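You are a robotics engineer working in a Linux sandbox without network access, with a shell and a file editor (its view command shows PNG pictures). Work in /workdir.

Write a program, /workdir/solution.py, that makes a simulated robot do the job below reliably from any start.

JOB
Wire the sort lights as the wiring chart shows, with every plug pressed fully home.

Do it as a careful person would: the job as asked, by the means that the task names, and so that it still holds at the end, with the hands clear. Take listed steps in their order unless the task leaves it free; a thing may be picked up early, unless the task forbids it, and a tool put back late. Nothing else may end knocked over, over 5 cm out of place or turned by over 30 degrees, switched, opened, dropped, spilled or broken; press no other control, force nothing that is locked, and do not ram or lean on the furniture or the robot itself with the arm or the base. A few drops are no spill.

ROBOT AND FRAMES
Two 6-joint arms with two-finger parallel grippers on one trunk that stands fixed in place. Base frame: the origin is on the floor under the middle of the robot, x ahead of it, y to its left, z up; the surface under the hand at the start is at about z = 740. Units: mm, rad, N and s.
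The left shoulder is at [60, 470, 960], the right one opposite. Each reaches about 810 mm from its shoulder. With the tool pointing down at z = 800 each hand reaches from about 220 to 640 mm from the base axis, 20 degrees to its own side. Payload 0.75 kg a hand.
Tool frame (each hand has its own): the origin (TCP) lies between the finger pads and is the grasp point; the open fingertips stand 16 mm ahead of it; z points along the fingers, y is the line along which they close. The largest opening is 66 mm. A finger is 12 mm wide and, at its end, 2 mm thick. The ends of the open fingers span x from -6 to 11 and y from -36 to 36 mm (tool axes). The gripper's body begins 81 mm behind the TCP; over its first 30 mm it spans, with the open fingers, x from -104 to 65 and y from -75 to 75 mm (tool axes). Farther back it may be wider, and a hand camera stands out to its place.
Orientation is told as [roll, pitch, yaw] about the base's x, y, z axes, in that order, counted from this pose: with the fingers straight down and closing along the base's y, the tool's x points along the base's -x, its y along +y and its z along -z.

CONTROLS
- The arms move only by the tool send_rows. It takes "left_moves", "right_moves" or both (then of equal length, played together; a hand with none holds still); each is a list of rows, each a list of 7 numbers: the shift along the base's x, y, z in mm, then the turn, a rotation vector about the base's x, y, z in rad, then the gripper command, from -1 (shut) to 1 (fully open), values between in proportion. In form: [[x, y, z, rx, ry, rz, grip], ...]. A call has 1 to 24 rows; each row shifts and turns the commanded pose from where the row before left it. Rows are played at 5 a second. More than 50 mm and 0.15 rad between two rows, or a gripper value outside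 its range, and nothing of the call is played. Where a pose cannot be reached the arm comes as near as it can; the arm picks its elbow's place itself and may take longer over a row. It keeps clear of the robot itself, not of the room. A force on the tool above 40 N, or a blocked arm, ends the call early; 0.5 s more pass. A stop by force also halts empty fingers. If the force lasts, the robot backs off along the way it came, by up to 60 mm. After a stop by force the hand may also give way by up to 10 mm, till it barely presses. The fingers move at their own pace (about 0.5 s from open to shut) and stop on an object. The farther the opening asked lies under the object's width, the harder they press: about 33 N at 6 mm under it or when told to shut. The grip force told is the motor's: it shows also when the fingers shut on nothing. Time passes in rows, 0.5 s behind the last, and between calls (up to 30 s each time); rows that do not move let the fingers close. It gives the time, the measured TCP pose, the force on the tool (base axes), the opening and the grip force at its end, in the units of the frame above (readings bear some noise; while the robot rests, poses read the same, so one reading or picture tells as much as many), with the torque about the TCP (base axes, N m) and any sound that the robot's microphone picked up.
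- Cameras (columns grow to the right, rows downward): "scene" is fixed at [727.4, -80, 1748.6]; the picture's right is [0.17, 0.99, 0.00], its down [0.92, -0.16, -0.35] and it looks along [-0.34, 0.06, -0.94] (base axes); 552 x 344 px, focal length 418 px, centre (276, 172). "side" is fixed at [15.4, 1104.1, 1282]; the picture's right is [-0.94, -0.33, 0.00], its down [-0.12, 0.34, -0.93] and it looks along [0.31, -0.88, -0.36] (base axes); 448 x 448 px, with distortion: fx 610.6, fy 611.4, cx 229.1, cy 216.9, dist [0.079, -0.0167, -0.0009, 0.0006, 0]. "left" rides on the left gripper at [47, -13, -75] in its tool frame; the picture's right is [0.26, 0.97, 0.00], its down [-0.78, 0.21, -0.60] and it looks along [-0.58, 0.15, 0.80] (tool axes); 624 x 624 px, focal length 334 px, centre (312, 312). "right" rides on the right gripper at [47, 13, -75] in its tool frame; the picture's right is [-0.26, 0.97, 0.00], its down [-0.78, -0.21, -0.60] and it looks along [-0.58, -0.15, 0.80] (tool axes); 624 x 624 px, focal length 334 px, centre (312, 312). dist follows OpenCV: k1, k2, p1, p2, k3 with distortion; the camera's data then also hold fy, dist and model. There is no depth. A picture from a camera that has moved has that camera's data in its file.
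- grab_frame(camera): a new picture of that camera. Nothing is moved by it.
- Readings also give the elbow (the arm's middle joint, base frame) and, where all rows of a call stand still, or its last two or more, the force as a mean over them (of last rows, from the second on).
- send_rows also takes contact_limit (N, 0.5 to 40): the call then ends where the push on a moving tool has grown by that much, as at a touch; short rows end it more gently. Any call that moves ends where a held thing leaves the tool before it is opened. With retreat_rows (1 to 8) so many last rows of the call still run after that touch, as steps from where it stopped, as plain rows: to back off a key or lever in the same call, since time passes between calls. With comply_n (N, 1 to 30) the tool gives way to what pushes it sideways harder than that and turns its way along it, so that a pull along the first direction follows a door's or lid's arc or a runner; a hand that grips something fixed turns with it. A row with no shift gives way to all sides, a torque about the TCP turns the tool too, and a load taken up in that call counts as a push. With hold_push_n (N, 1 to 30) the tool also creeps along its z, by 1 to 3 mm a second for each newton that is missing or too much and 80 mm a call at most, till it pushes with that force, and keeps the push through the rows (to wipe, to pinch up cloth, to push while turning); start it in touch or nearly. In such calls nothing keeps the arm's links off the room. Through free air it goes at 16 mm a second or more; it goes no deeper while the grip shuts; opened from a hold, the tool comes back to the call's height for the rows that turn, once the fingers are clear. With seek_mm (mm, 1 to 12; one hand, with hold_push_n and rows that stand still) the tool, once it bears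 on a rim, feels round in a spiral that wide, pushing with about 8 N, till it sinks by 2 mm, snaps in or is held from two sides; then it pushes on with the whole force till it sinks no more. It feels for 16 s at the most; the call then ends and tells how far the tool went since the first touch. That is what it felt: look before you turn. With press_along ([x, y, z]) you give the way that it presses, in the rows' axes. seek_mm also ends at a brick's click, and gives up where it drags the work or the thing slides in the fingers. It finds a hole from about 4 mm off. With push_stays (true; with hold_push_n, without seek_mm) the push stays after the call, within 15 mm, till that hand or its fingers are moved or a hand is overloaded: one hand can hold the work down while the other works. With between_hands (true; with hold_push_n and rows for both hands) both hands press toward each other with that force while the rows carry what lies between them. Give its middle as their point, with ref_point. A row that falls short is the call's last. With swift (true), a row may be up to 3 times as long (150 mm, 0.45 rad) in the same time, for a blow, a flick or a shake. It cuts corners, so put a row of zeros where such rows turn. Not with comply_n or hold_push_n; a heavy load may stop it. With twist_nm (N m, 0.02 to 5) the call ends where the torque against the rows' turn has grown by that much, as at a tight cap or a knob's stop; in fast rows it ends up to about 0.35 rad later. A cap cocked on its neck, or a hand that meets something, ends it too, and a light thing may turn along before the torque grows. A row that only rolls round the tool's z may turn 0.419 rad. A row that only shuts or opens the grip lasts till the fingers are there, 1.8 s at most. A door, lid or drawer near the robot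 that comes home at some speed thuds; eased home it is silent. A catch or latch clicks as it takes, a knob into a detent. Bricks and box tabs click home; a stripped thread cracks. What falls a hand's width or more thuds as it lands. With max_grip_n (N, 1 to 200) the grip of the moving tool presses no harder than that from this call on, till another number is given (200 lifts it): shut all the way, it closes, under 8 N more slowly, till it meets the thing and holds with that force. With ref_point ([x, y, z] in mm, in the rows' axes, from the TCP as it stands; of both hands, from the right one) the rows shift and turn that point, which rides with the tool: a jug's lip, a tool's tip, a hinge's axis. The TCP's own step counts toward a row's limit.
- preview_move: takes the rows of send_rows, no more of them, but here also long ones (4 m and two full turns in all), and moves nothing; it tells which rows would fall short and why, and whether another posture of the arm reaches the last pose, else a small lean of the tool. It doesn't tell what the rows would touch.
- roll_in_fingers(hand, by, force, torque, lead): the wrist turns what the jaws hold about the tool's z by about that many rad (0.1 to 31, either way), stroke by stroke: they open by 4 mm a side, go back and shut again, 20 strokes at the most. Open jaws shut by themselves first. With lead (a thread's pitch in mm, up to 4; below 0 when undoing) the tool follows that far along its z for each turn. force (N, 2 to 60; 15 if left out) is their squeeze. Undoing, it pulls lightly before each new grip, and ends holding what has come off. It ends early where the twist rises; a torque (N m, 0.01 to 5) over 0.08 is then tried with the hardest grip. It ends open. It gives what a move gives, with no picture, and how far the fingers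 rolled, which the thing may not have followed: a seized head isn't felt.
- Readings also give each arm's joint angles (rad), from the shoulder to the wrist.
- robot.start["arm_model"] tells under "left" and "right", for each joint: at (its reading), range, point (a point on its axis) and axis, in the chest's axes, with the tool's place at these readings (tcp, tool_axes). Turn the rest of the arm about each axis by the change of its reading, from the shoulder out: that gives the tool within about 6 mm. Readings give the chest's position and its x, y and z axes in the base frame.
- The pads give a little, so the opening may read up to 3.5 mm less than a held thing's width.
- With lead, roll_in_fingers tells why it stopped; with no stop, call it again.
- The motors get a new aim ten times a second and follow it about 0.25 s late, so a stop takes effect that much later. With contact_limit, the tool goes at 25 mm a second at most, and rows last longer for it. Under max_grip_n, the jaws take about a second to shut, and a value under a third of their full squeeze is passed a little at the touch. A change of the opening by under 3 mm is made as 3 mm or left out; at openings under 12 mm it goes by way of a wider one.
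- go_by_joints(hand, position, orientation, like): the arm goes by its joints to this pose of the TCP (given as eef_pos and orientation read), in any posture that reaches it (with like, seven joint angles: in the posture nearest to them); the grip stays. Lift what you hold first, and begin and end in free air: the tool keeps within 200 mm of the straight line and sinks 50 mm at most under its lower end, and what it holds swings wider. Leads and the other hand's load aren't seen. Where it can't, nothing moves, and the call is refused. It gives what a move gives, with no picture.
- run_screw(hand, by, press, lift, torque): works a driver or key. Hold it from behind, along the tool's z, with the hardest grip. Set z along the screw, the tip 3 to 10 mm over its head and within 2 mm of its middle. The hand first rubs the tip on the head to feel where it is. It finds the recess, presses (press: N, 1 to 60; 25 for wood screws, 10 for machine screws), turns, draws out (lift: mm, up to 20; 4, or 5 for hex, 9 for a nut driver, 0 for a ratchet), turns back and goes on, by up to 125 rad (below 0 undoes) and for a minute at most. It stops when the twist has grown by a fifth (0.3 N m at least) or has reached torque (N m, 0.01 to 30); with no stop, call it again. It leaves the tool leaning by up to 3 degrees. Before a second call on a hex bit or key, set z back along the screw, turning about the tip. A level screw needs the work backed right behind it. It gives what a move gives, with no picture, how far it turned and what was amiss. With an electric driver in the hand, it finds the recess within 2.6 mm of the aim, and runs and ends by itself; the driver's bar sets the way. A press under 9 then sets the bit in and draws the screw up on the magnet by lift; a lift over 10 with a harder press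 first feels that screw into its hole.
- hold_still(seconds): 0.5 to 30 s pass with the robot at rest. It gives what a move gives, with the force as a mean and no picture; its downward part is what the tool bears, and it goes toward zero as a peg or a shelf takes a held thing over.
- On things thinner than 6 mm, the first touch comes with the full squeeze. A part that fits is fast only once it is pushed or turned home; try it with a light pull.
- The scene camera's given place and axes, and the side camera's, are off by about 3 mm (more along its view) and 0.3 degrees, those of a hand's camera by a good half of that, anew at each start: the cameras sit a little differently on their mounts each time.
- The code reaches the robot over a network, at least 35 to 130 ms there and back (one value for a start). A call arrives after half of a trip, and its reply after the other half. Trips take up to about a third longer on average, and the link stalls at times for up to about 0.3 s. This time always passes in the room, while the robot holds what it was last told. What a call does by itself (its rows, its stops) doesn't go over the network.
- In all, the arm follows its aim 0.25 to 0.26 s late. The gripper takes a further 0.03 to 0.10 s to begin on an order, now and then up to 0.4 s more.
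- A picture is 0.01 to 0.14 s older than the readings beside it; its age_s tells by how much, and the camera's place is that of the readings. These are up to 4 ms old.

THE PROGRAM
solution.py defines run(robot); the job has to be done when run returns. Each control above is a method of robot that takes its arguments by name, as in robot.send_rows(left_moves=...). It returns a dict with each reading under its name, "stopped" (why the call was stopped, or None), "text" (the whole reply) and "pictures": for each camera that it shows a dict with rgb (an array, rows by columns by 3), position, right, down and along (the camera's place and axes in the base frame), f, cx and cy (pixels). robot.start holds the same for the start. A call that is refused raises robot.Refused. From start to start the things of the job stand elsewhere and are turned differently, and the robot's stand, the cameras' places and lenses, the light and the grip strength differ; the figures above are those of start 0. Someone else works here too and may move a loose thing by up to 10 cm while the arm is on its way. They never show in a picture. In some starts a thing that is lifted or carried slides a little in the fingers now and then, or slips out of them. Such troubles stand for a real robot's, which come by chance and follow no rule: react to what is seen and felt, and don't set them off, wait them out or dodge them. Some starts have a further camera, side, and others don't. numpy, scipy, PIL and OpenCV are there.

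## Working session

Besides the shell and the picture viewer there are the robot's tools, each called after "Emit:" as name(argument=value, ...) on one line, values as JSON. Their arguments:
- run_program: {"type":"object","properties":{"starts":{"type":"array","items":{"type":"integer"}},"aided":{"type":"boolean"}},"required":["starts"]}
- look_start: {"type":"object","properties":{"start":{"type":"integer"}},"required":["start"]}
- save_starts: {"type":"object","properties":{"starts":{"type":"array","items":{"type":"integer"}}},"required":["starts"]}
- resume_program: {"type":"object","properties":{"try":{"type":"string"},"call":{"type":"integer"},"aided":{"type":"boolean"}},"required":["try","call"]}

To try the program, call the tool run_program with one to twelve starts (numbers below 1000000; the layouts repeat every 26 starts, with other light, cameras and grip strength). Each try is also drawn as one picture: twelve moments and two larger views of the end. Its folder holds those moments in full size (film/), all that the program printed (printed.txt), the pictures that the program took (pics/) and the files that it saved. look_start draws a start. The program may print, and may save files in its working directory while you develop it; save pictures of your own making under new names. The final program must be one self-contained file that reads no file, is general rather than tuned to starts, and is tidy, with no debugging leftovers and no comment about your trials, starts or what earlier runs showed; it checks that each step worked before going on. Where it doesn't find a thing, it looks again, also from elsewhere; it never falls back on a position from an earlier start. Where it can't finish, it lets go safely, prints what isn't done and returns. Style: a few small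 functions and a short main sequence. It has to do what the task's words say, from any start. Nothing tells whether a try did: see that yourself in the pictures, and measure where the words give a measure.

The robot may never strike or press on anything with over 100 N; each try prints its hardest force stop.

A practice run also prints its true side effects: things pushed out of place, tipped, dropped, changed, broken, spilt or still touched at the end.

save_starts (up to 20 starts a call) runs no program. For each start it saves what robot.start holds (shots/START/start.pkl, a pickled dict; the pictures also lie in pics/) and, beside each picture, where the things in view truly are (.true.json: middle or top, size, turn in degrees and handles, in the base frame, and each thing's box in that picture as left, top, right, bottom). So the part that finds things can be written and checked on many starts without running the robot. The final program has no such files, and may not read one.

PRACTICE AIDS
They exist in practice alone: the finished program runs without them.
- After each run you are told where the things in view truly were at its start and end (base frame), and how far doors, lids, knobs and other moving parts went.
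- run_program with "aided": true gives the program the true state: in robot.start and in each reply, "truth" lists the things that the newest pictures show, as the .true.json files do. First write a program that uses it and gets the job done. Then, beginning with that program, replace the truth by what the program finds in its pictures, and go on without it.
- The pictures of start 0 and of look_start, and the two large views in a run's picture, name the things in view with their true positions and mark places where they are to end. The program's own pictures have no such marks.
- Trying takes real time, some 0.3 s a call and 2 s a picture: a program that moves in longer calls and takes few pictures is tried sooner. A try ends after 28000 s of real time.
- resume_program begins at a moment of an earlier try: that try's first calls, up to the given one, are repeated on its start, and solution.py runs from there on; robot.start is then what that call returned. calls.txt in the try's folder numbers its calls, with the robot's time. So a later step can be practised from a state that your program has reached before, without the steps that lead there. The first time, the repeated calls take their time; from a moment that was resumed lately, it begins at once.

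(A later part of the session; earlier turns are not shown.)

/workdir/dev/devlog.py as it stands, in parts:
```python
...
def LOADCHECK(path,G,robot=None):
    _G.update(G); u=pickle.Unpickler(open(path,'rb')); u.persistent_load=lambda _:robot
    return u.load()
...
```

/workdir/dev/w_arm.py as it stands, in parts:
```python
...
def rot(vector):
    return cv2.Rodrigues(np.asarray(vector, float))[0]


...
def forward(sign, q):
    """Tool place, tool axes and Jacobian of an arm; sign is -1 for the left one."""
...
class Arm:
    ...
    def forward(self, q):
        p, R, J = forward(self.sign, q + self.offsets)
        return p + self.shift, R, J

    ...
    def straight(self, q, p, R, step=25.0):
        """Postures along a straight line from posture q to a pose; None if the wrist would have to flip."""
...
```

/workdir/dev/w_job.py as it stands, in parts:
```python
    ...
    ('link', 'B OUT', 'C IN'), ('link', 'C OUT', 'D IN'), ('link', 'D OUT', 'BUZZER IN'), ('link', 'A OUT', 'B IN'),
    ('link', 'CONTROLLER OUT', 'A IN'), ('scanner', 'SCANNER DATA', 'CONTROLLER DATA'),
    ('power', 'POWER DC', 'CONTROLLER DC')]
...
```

```bash
cd /workdir; for r in 38 90; do echo == $r; grep -a -A400000 "PLAN \['SCANNER" runs/036_start$r/log.txt | grep -a "PLAN\|LAY\|picked\|CARRY\|SEATED\|TROUBLE [^ht]\|stayed" | cut -c1-150 | sed "s/'SCANNER DATA', 'CONTROLLER DATA'/S,C/" | awk 'NR<=18 || NR>72' | head -44; done; grep -a "standing.* DC" runs/036*/log.txt | cut -c1-140
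```

```text
== 38
PLAN [S,C] left 120 [470.7 -26.1 750.5] [133.2 -9.6 0.0] 0.66 0.00 [0.88 1.09 0.83 -0.01 0.87 0.06] 42.99
picked 16.80 32.40 [18.7 -1.4 6.2] 96 0.04 95.87
LAY DOWN [390.3 12.1 747.0] [0.000 -0.000 0.000] [0.000 0.000 0.000]
PLAN [S,C] right 64 [417.6 -66.3 746.8] [28.1 -0.3 -6.6] 0.78 0.00 [0.91 0.71 1.67 -0.50 0.42 -2.28] 0.97
picked 17.00 32.70 [18.9 0.0 18.8] 64 -0.02 64.05
LAY DOWN [390.3 8.9 747.0] [0.000 -0.000 0.000] [0.000 0.000 0.000]
PLAN [S,C] right 60 [409.1 -6.2 748.3] [39.9 -2.1 -8.4] 0.65 0.00 [0.97 0.77 1.57 -0.51 0.33 -2.40] 1.73
picked 16.80 32.60 [17.2 -0.7 21.3] 60 -0.04 60.04
LAY DOWN [390.3 -10.9 747.0] [0.000 -0.000 0.000] [0.000 -0.000 0.000]
PLAN [S,C] right 60 [397.2 -15.2 751.4] [48.0 -8.9 -25.7] 0.71 0.00 [0.95 0.72 1.74 -1.44 0.10 -1.61] 3.16
picked 17.00 33.30 [17.6 -4.9 20.5] 60 -12.01 60.30
LAY DOWN [390.3 -23.0 747.0] [0.000 -0.000 0.000] [0.000 0.000 0.000]
PLAN [S,C] right 64 [396.0 -24.3 751.6] [45.3 -10.0 -24.6] 0.65 0.00 [0.96 0.70 1.74 -0.90 0.15 -2.10] 9.64
picked 16.80 33.10 [18.1 0.6 20.0] 64 0.09 64.21
LAY DOWN [390.3 -10.6 747.0] [0.000 -0.000 0.000] [0.000 -0.000 0.000]
PLAN [S,C] right 68 [398.6 -12.7 751.8] [47.6 -15.5 91.0] 0.70 0.88 [0.95 0.72 1.71 -0.93 0.12 -2.10] 17.02
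picked 16.80 33.40 [19.6 -0.1 18.8] 68 0.17 68.28
LAY DOWN [390.3 -19.0 747.0] [0.000 -0.000 0.000] [0.000 -0.000 0.000]
PLAN ['POWER DC', 'CONTROLLER DC'] left 56 [428.3 284.8 746.5] [10.8 0.0 1.9] 0.76 0.00 [0.69 0.52 2.20 -1.51 0.45 -0.84] 0.01
picked 11.70 32.00 [13.1 -1.3 23.2] 56 0.22 55.72
CARRY CONTROLLER DC 0 [340.3 295.4 740.0] -1.00 
SEATED CONTROLLER DC 1323.60
PLAN ['POWER DC'] left 72 [459.1 227.2 748.6] [163.3 8.0 4.3] 0.72 0.00 [0.52 0.81 1.36 0.07 1.14 0.18] 3.08
picked 12.00 32.70 [16.9 -0.2 17.3] 64 -0.31 63.88
CARRY POWER DC 0 None 0 
SEATED POWER DC 1380.20
PLAN [S,C] right 68 [397.8 -11.9 748.9] [41.8 -4.5 -5.9] 0.78 0.00 [0.97 0.76 1.54 -0.28 0.43 -2.66] 46.85
picked 16.80 33.10 [20.3 0.2 18.2] 68 0.14 68.11
LAY DOWN [391.5 -19.5 747.0] [0.000 -0.000 0.000] [0.000 0.000 0.000]
PLAN [S,C] right 88 [396.4 -22.0 751.7] [42.0 -12.6 92.9] 0.65 0.86 [0.94 0.80 1.38 -0.08 0.74 -2.87] 54.46
picked 16.80 32.60 [20.8 0.0 11.5] 80 0.05 80.26
LAY DOWN [391.5 -5.0 747.0] [0.000 -0.000 0.000] [0.000 0.000 0.000]
PLAN [S,C] right 80 [399.1 -9.2 752.0] [42.5 -10.4 -25.1] 0.67 0.00 [0.96 0.79 1.42 -0.14 0.61 -2.81] 45.47
picked 16.80 33.20 [20.3 0.0 8.4] 88 0.01 88.22
LAY DOWN [391.5 -14.3 747.0] [0.000 -0.000 0.000] [0.000 -0.000 0.000]
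PLAN [S,C] right 60 [395.5 -16.5 751.3] [43.0 -8.6 -24.2] 0.67 0.00 [0.98 0.72 1.74 -1.38 0.17 -1.57] 52.94
picked 16.80 33.30 [17.6 0.1 20.4] 60 0.20 60.21
LAY DOWN [391.5 -1.4 747.0] [0.000 -0.000 0.000] [0.000 0.000 0.000]
PLAN [S,C] left 72 [402.8 -7.8 748.3] [38.7 -2.4 -20.7] 0.64 0.00 [1.08 1.12 0.76 -0.35 1.26 -1.50] 45.34
picked 17.00 33.00 [17.8 -5.8 17.2] 68 -12.24 68.00
LAY DOWN [391.5 8.6 747.0] [0.000 -0.000 0.000] [0.000 0.000 0.000]
PLAN [S,C] left 60 [413.7 5.8 750.9] [35.5 -5.1 93.3] 0.66 0.87 [1.13 1.09 0.90 -0.64 1.21 -1.36] 22.71
picked 16.80 32.80 [17.1 -3.9 20.1] 60 -12.08 60.27
CARRY CONTROLLER DATA 0 [341.5 244.3 740.0] 0 
== 90
PLAN [S,C] right 56 [442.9 26.5 748.7] [98.9 1.4 91.5] 0.83 0.50 [0.75 1.03 1.03 0.63 0.87 1.80] 6.57
picked 11.80 33.10 [17.7 -1.3 20.0] 56 -0.31 56.10
LAY DOWN [389.2 -25.4 747.0] [0.000 -0.000 0.000] [0.0 35.0 155.0]
PLAN [S,C] right 56 [372.2 1.0 749.9] [87.8 -0.9 82.7] 0.82 0.50 [0.83 0.77 1.59 0.94 0.49 1.67] 6.00
picked 11.80 33.20 [18.0 -0.8 19.7] 56 0.37 56.27
LAY DOWN [389.2 -9.4 747.0] [0.000 -0.000 0.000] [0.0 35.0 155.0]
PLAN [S,C] left 80 [374.0 11.7 751.0] [78.5 1.8 110.8] 0.84 0.50 [1.01 1.09 0.78 -0.07 1.37 -0.76] 13.81
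picked 12.20 33.40 [19.1 0.8 11.1] 84 -0.01 84.00
LAY DOWN [370.8 13.1 748.7] [79.0 -3.0 90.4] [79.0 -3.0 90.4]
PLAN [S,C] left 76 [377.6 16.1 747.7] [79.4 3.7 1.7] 0.70 0.00 [1.01 1.12 0.73 -0.10 1.42 -0.75] 8.80
picked 12.20 33.20 [18.2 0.6 10.4] 84 -0.22 83.47
LAY DOWN [371.9 13.7 749.4] [79.8 -0.8 90.3] [79.8 -0.8 90.3]
PLAN [S,C] left 80 [376.9 17.2 751.6] [79.5 2.1 110.1] 0.80 0.34 [1.00 1.07 0.82 -0.07 1.35 -0.76] 19.46
picked 12.20 32.70 [19.8 -4.4 14.5] 76 -12.03 75.70
LAY DOWN [389.2 9.0 747.0] [0.000 -0.000 0.000] [-0.0 25.0 33.0]
PLAN [S,C] right 60 [402.2 4.2 749.4] [64.3 0.7 91.3] 0.85 0.50 [0.90 0.78 1.51 0.30 0.39 2.67] 8.02
picked 11.80 32.90 [19.1 -0.2 18.5] 60 0.24 60.23
LAY DOWN [389.2 -7.1 747.0] [0.000 -0.000 0.000] [-0.0 35.0 155.0]
PLAN ['POWER DC', 'CONTROLLER DC'] left 56 [426.9 285.4 746.7] [10.7 -1.6 1.2] 0.77 0.00 [0.70 0.53 2.21 -1.59 0.48 -0.75] 0.00
picked 11.80 32.70 [13.1 -1.6 22.2] 56 -0.08 55.64
CARRY CONTROLLER DC 0 [338.9 296.0 740.0] -1.00 
SEATED CONTROLLER DC 1571.60
PLAN ['POWER DC'] left 56 [454.6 223.6 751.6] [169.0 20.7 7.4] 0.72 0.00 [0.52 0.83 1.31 0.11 1.21 0.26] 1.22
picked 11.80 33.30 [16.6 -1.2 18.0] 60 0.02 59.50
CARRY POWER DC 0 None 0 
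SEATED POWER DC 1620.90
PLAN [S,C] left 84 [382.5 1.4 747.9] [59.6 7.4 1.7] 0.73 0.00 [0.96 1.03 0.90 0.05 1.19 -1.17] 44.54
picked 11.80 33.10 [20.3 -2.2 14.4] 84 -0.13 84.08
LAY DOWN [390.1 269.9 747.0] [0.000 -0.000 0.000] [0.0 25.0 147.0]
PLAN [S,C] left 56 [376.4 222.2 749.9] [42.6 -0.4 96.3] 0.86 0.50 [0.97 0.64 1.88 -0.78 0.89 -0.84] 6.04
picked 11.80 32.70 [16.2 -2.3 20.8] 56 -0.03 56.04
CARRY CONTROLLER DATA 180 [340.1 244.9 740.0] 0 Q
TROUBLE the plug has not stayed in CONTROLLER DATA
TROUBLE no scanner lead is found
TROUBLE in press stopped in row 1 (right hand): the held thing left the tool; the commanded pose is now the measured one
TROUBLE no scanner lead is found
runs/036_start38/log.txt:standing CONTROLLER DC 0.59 1.00 [-0.14 0.66 -0.15] [-2.05 -0.14 0.96]
runs/036_start38/log.txt:standing CONTROLLER DC 0.67 1.00 [-0.63 0.32 -0.27] [-1.57 -1.72 0.35]
runs/036_start38/log.txt:standing POWER DC 0.58 1.00 [-0.28 -0.16 3.60] [-1.57 -1.69 0.26]
runs/036_start38/log.txt:standing POWER DC 0.53 1.00 [-0.51 0.07 -0.34] [1.51 -0.96 -0.74]
runs/036_start38/log.txt:standing CONTROLLER DC 0.65 1.00 [-0.18 0.32 -0.34] [-1.05 -0.43 0.91]
runs/036_start38/log.txt:standing POWER DC 0.61 1.00 [-0.42 0.14 -0.09] [1.75 -0.86 -0.84]
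runs/036_start38/log.txt:standing CONTROLLER DC 0.63 0.88 [-0.13 1.16 -0.14] [-1.29 -0.08 1.21]
runs/036_start38/log.txt:standing POWER DC 0.61 1.00 [-0.49 -0.16 0.17] [1.66 -1.24 -2.06]
runs/036_start82/log.txt:standing CONTROLLER DC 0.61 1.00 [-0.03 1.03 1.75] [-3.06 -0.08 1.78]
runs/036_start82/log.txt:standing CONTROLLER DC 0.55 1.00 [-0.69 0.49 -1.48] [-0.69 -1.48 1.31]
runs/036_start82/log.txt:standing POWER DC 0.62 1.00 [-0.06 -0.34 -0.30] [-1.23 -0.62 -0.00]
runs/036_start82/log.txt:standing POWER DC 0.52 1.00 [-0.63 0.13 -0.05] [1.36 -1.23 -0.27]
runs/036_start82/log.txt:standing CONTROLLER DC 0.67 1.00 [-0.14 0.64 -0.19] [-1.91 -0.29 1.44]
runs/036_start82/log.txt:standing POWER DC 0.57 1.00 [-0.179 -0.016 -0.035] [-0.40 -0.36 -0.30]
runs/036_start90/log.txt:standing CONTROLLER DC 0.58 1.00 [-0.18 0.60 1.90] [-1.05 -0.26 1.18]
runs/036_start90/log.txt:standing CONTROLLER DC 0.62 1.00 [-0.40 0.28 -0.14] [-1.89 -1.09 0.73]
runs/036_start90/log.txt:standing POWER DC 0.59 1.00 [-0.09 -0.26 4.27] [-0.228 -0.260 -0.014]
runs/036_start90/log.txt:standing POWER DC 0.57 1.00 [-0.63 0.04 -0.21] [1.19 -1.39 -0.73]
runs/036_start90/log.txt:standing CONTROLLER DC 0.61 1.00 [-0.15 0.43 -0.14] [-2.43 -0.29 2.45]
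runs/036_start90/log.txt:standing POWER DC 0.60 1.00 [-0.36 0.22 -0.13] [0.47 -0.82 -0.81]
runs/036_start90/log.txt:standing CONTROLLER DC 0.66 1.00 [-0.15 0.58 0.10] [-2.41 -0.38 2.33]
runs/036_start90/log.txt:standing POWER DC 0.59 1.00 [-0.275 0.195 0.007] [0.45 -0.73 -0.88]
runs/036_start90/log.txt:standing CONTROLLER DC 0.66 1.00 [-0.22 0.51 0.35] [-2.26 -0.44 2.29]
runs/036_start90/log.txt:standing POWER DC 0.61 1.00 [-0.29 0.35 -0.01] [0.84 -0.66 -0.74]
```

```bash
cd /workdir; grep -a -n -B32 -A3 "has not stayed" runs/036_start90/log.txt | grep -av settle | cut -c1-170; N=$(grep -a -B3 "has not stayed" runs/036_start90/log.txt | grep -a KEEP | awk '{print $2}'); cd dev; python3 k.py -c 4 -s 420 036_start90 $((N-4))-$((N+3))
```

```text
1877-follow left 2 [320.1 244.9 980.0] [0.22 -0.13 2.32 1.20 1.07 -2.06] [-0.001 -0.007 0.001 -0.009 -0.003 -0.005] 1697.60
1878-follow left 5 [447.6 224.0 940.0] [0.20 0.32 1.88 1.19 1.08 -2.07] [0.000 -0.008 0.009 -0.003 -0.002 -0.006] 1699.20
1879-follow left 6 [555.1 203.0 839.7] [0.20 0.81 1.37 1.18 1.09 -2.05] [0.001 -0.003 0.005 -0.009 0.004 0.004] 1701.00
1880-CHECK 1343 hover 1701.00
1881-  row 44 137 0.85 [0.45 0.44 -0.27] [0.020 0.122 -0.023]
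1882-KEEP 164 held
1883-held 0.40 [-0.31 1.22 1.13] [0.079 -0.205 -0.042]
1884-follow left 3 [554.0 201.8 825.4] [0.20 0.84 1.37 1.20 1.08 -2.08] [0.000 0.002 -0.002 -0.005 0.005 0.000] 1702.90
1885-follow left 2 [554.0 201.8 819.4] [0.20 0.85 1.37 1.20 1.07 -2.09] [0.000 -0.000 -0.000 -0.006 0.005 -0.000] 1703.80
1889-  probe [0.000 0.000 0.000] 6 [-0.33 -0.79 -0.22] [-0.090 -0.130 -0.160] [-7.6, 1.5, 12.4] False
1890-  probe [0.000 0.000 0.000] 11 [-0.10 -0.77 -0.34] [0.09 -0.35 -0.29] [-6.5, 1.8, 18.1] False
1891-follow left 2 [554.0 203.8 825.4] [0.20 0.84 1.37 1.20 1.08 -2.08] [0.002 0.005 0.005 -0.004 -0.002 -0.006] 1710.00
1892-follow left 1 [554.0 203.8 819.4] [0.20 0.85 1.37 1.20 1.08 -2.09] [-0.000 -0.003 0.007 -0.003 0.002 -0.007] 1710.70
1901-  probe [-0.01 2.00 0.00] 6 [0.20 2.01 -1.90] [-0.07 -0.29 -0.32] [-5.5, 0.1, 8.3] False
1902-  probe [-0.01 2.00 0.00] 11 [0.72 1.69 -4.33] [0.36 -0.71 -0.60] [-3.0, -1.6, 13.9] False
1903-  probe [-0.01 2.00 0.00] 14 [0.8 1.7 -5.9] [0.99 -1.13 -0.99] [-2.0, -1.6, 17.6] False
1904-HEARD heard: snap
1905-  probe [-0.01 2.00 0.00] 17 [1.1 1.8 -9.1] [1.53 -1.42 -1.02] [-1.8, -2.4, 19.7] True
1906-  row 35 165 0.47 [-0.037 0.270 0.250] [0.054 0.062 -0.099]
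1907-KEEP 165 stand
1908-standing CONTROLLER DATA 0.51 0.25 [-0.15 -0.16 0.74] [-1.07 1.44 0.24]
1909:TROUBLE the plug has not stayed in CONTROLLER DATA
1910-CHECK 1372 step 1725.80
1911-jump left [481.0 130.4 1050.9] [0.55 0.30 1.32 0.41 1.06 -2.28] [-0.002 -0.001 0.004 0.003 0.004 -0.004] 1727.90
1912-jump left [409.2 -10.4 886.8] [1.01 0.66 1.22 -0.23 0.88 -2.55] [-0.000 -0.003 0.006 -0.001 0.003 0.001] 1729.30
```

View /workdir/dev/a.png

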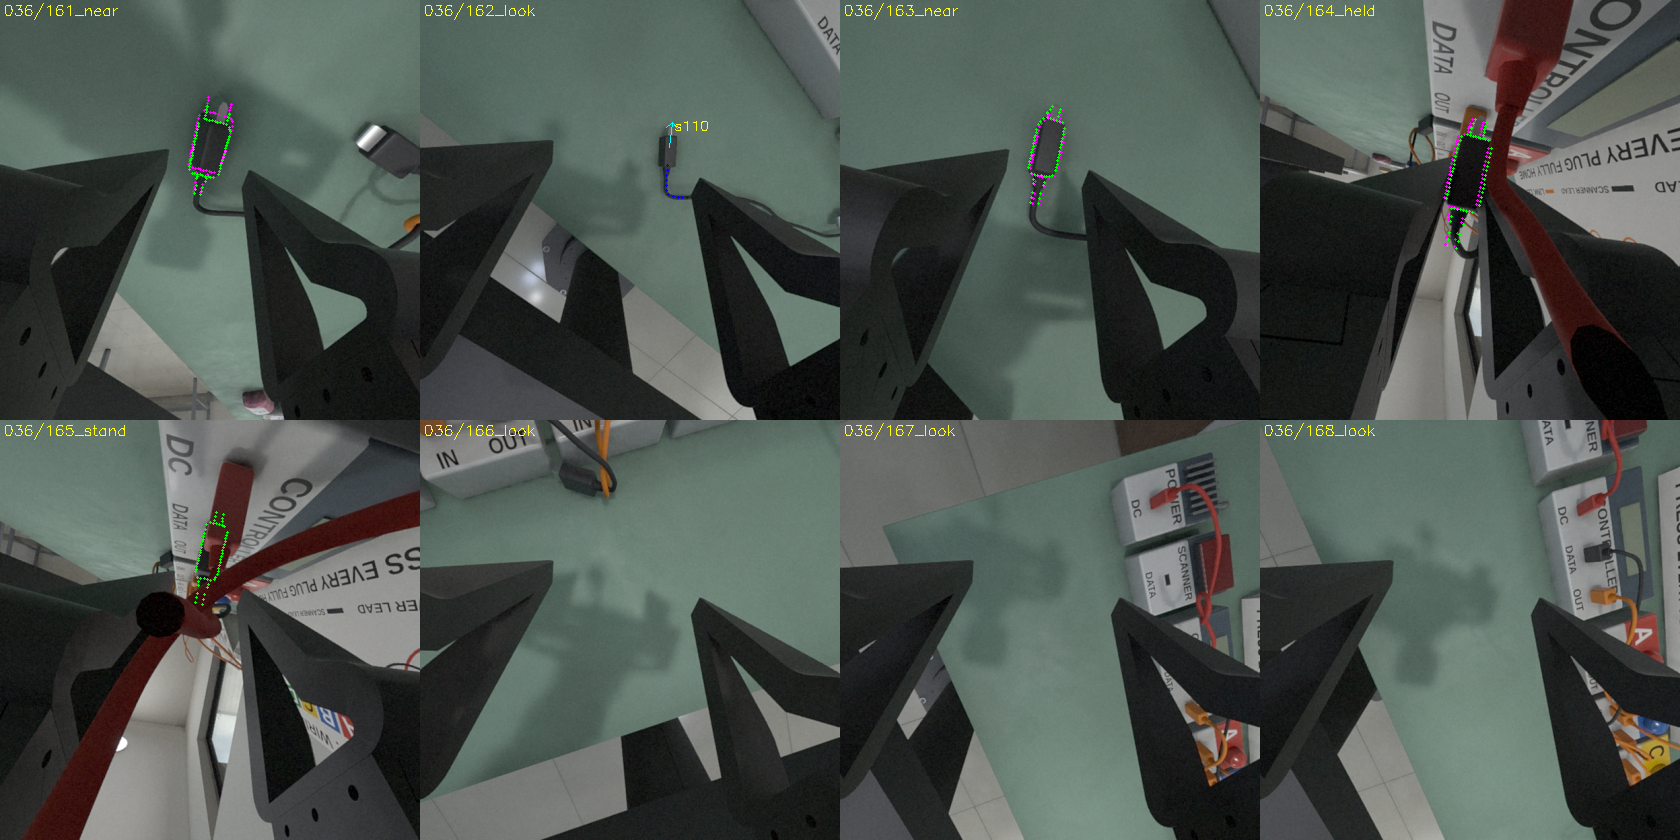

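```bash
cd /workdir/dev; grep -ah "CARRY.*740" ../runs/0{27,30,32,36}*/log.txt | awk '{print $(NF-($NF=="Q"))}' | sort | uniq -c; grep -ah "^PLAN \['[A-Z ]*', " ../runs/0{27,30,32}*/log.txt | python3 -c "
import sys,re,numpy as np
h=np.array([float(re.findall(r'\[([-\d.]+) ',l)[1]) for l in sys.stdin]); print(len(h),np.histogram(abs(h),[0,20,30,35,40,45,60,90,180]))"
cat > t_df.py <<'EOF'
from k import *
import re,collections,devlog
tag,cell,kw=devlog.LOADCHECK(sorted(glob.glob('/workdir/runs/036_start82/check/*'))[0],globals())
C=collections.Counter()
for f in glob.glob('/workdir/runs/03[026]*/log.txt'):
    L=open(f,errors='ignore').read().split('\n')
    for l in L:
        m=re.match(r'(?:follow|jump) (\w+) (?:\d+ )?\[\S+ \S+ 1030.0\] \[(.*?)\]',l)
        if not m: continue
        arm=cell.arms[m.group(1)=='right']; q=np.array(m.group(2).split(),float); p,R,_=arm.forward(q)
        res=None
        for up,pitch,yaw in itertools.product((290,240,180),(0,-.5,-1),(0,.6*arm.sign,-.6*arm.sign)):
            path=arm.straight(q,p+up*Z,rot(yaw*Z)@rot(pitch*Y)@R)
            if path and all(map(roomy,path)): res=(up,pitch,round(yaw*arm.sign,1),min(abs(x[4]) for x in path)>.2); break
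        C[res]+=1
for k,v in C.most_common(): print(k,v)
EOF
python3 t_df.py
```

```text
     88 -1.00
     18 0
     89 1.00
212 (array([123,  26,  14,   8,   1,   7,  15,  18]), array([  0,  20,  30,  35,  40,  45,  60,  90, 180]))
(290, 0, 0, np.True_) 93
(290, 0, 0.6, np.True_) 22
(290, -0.5, 0.6, np.True_) 6
(290, -0.5, 0, np.True_) 1
```

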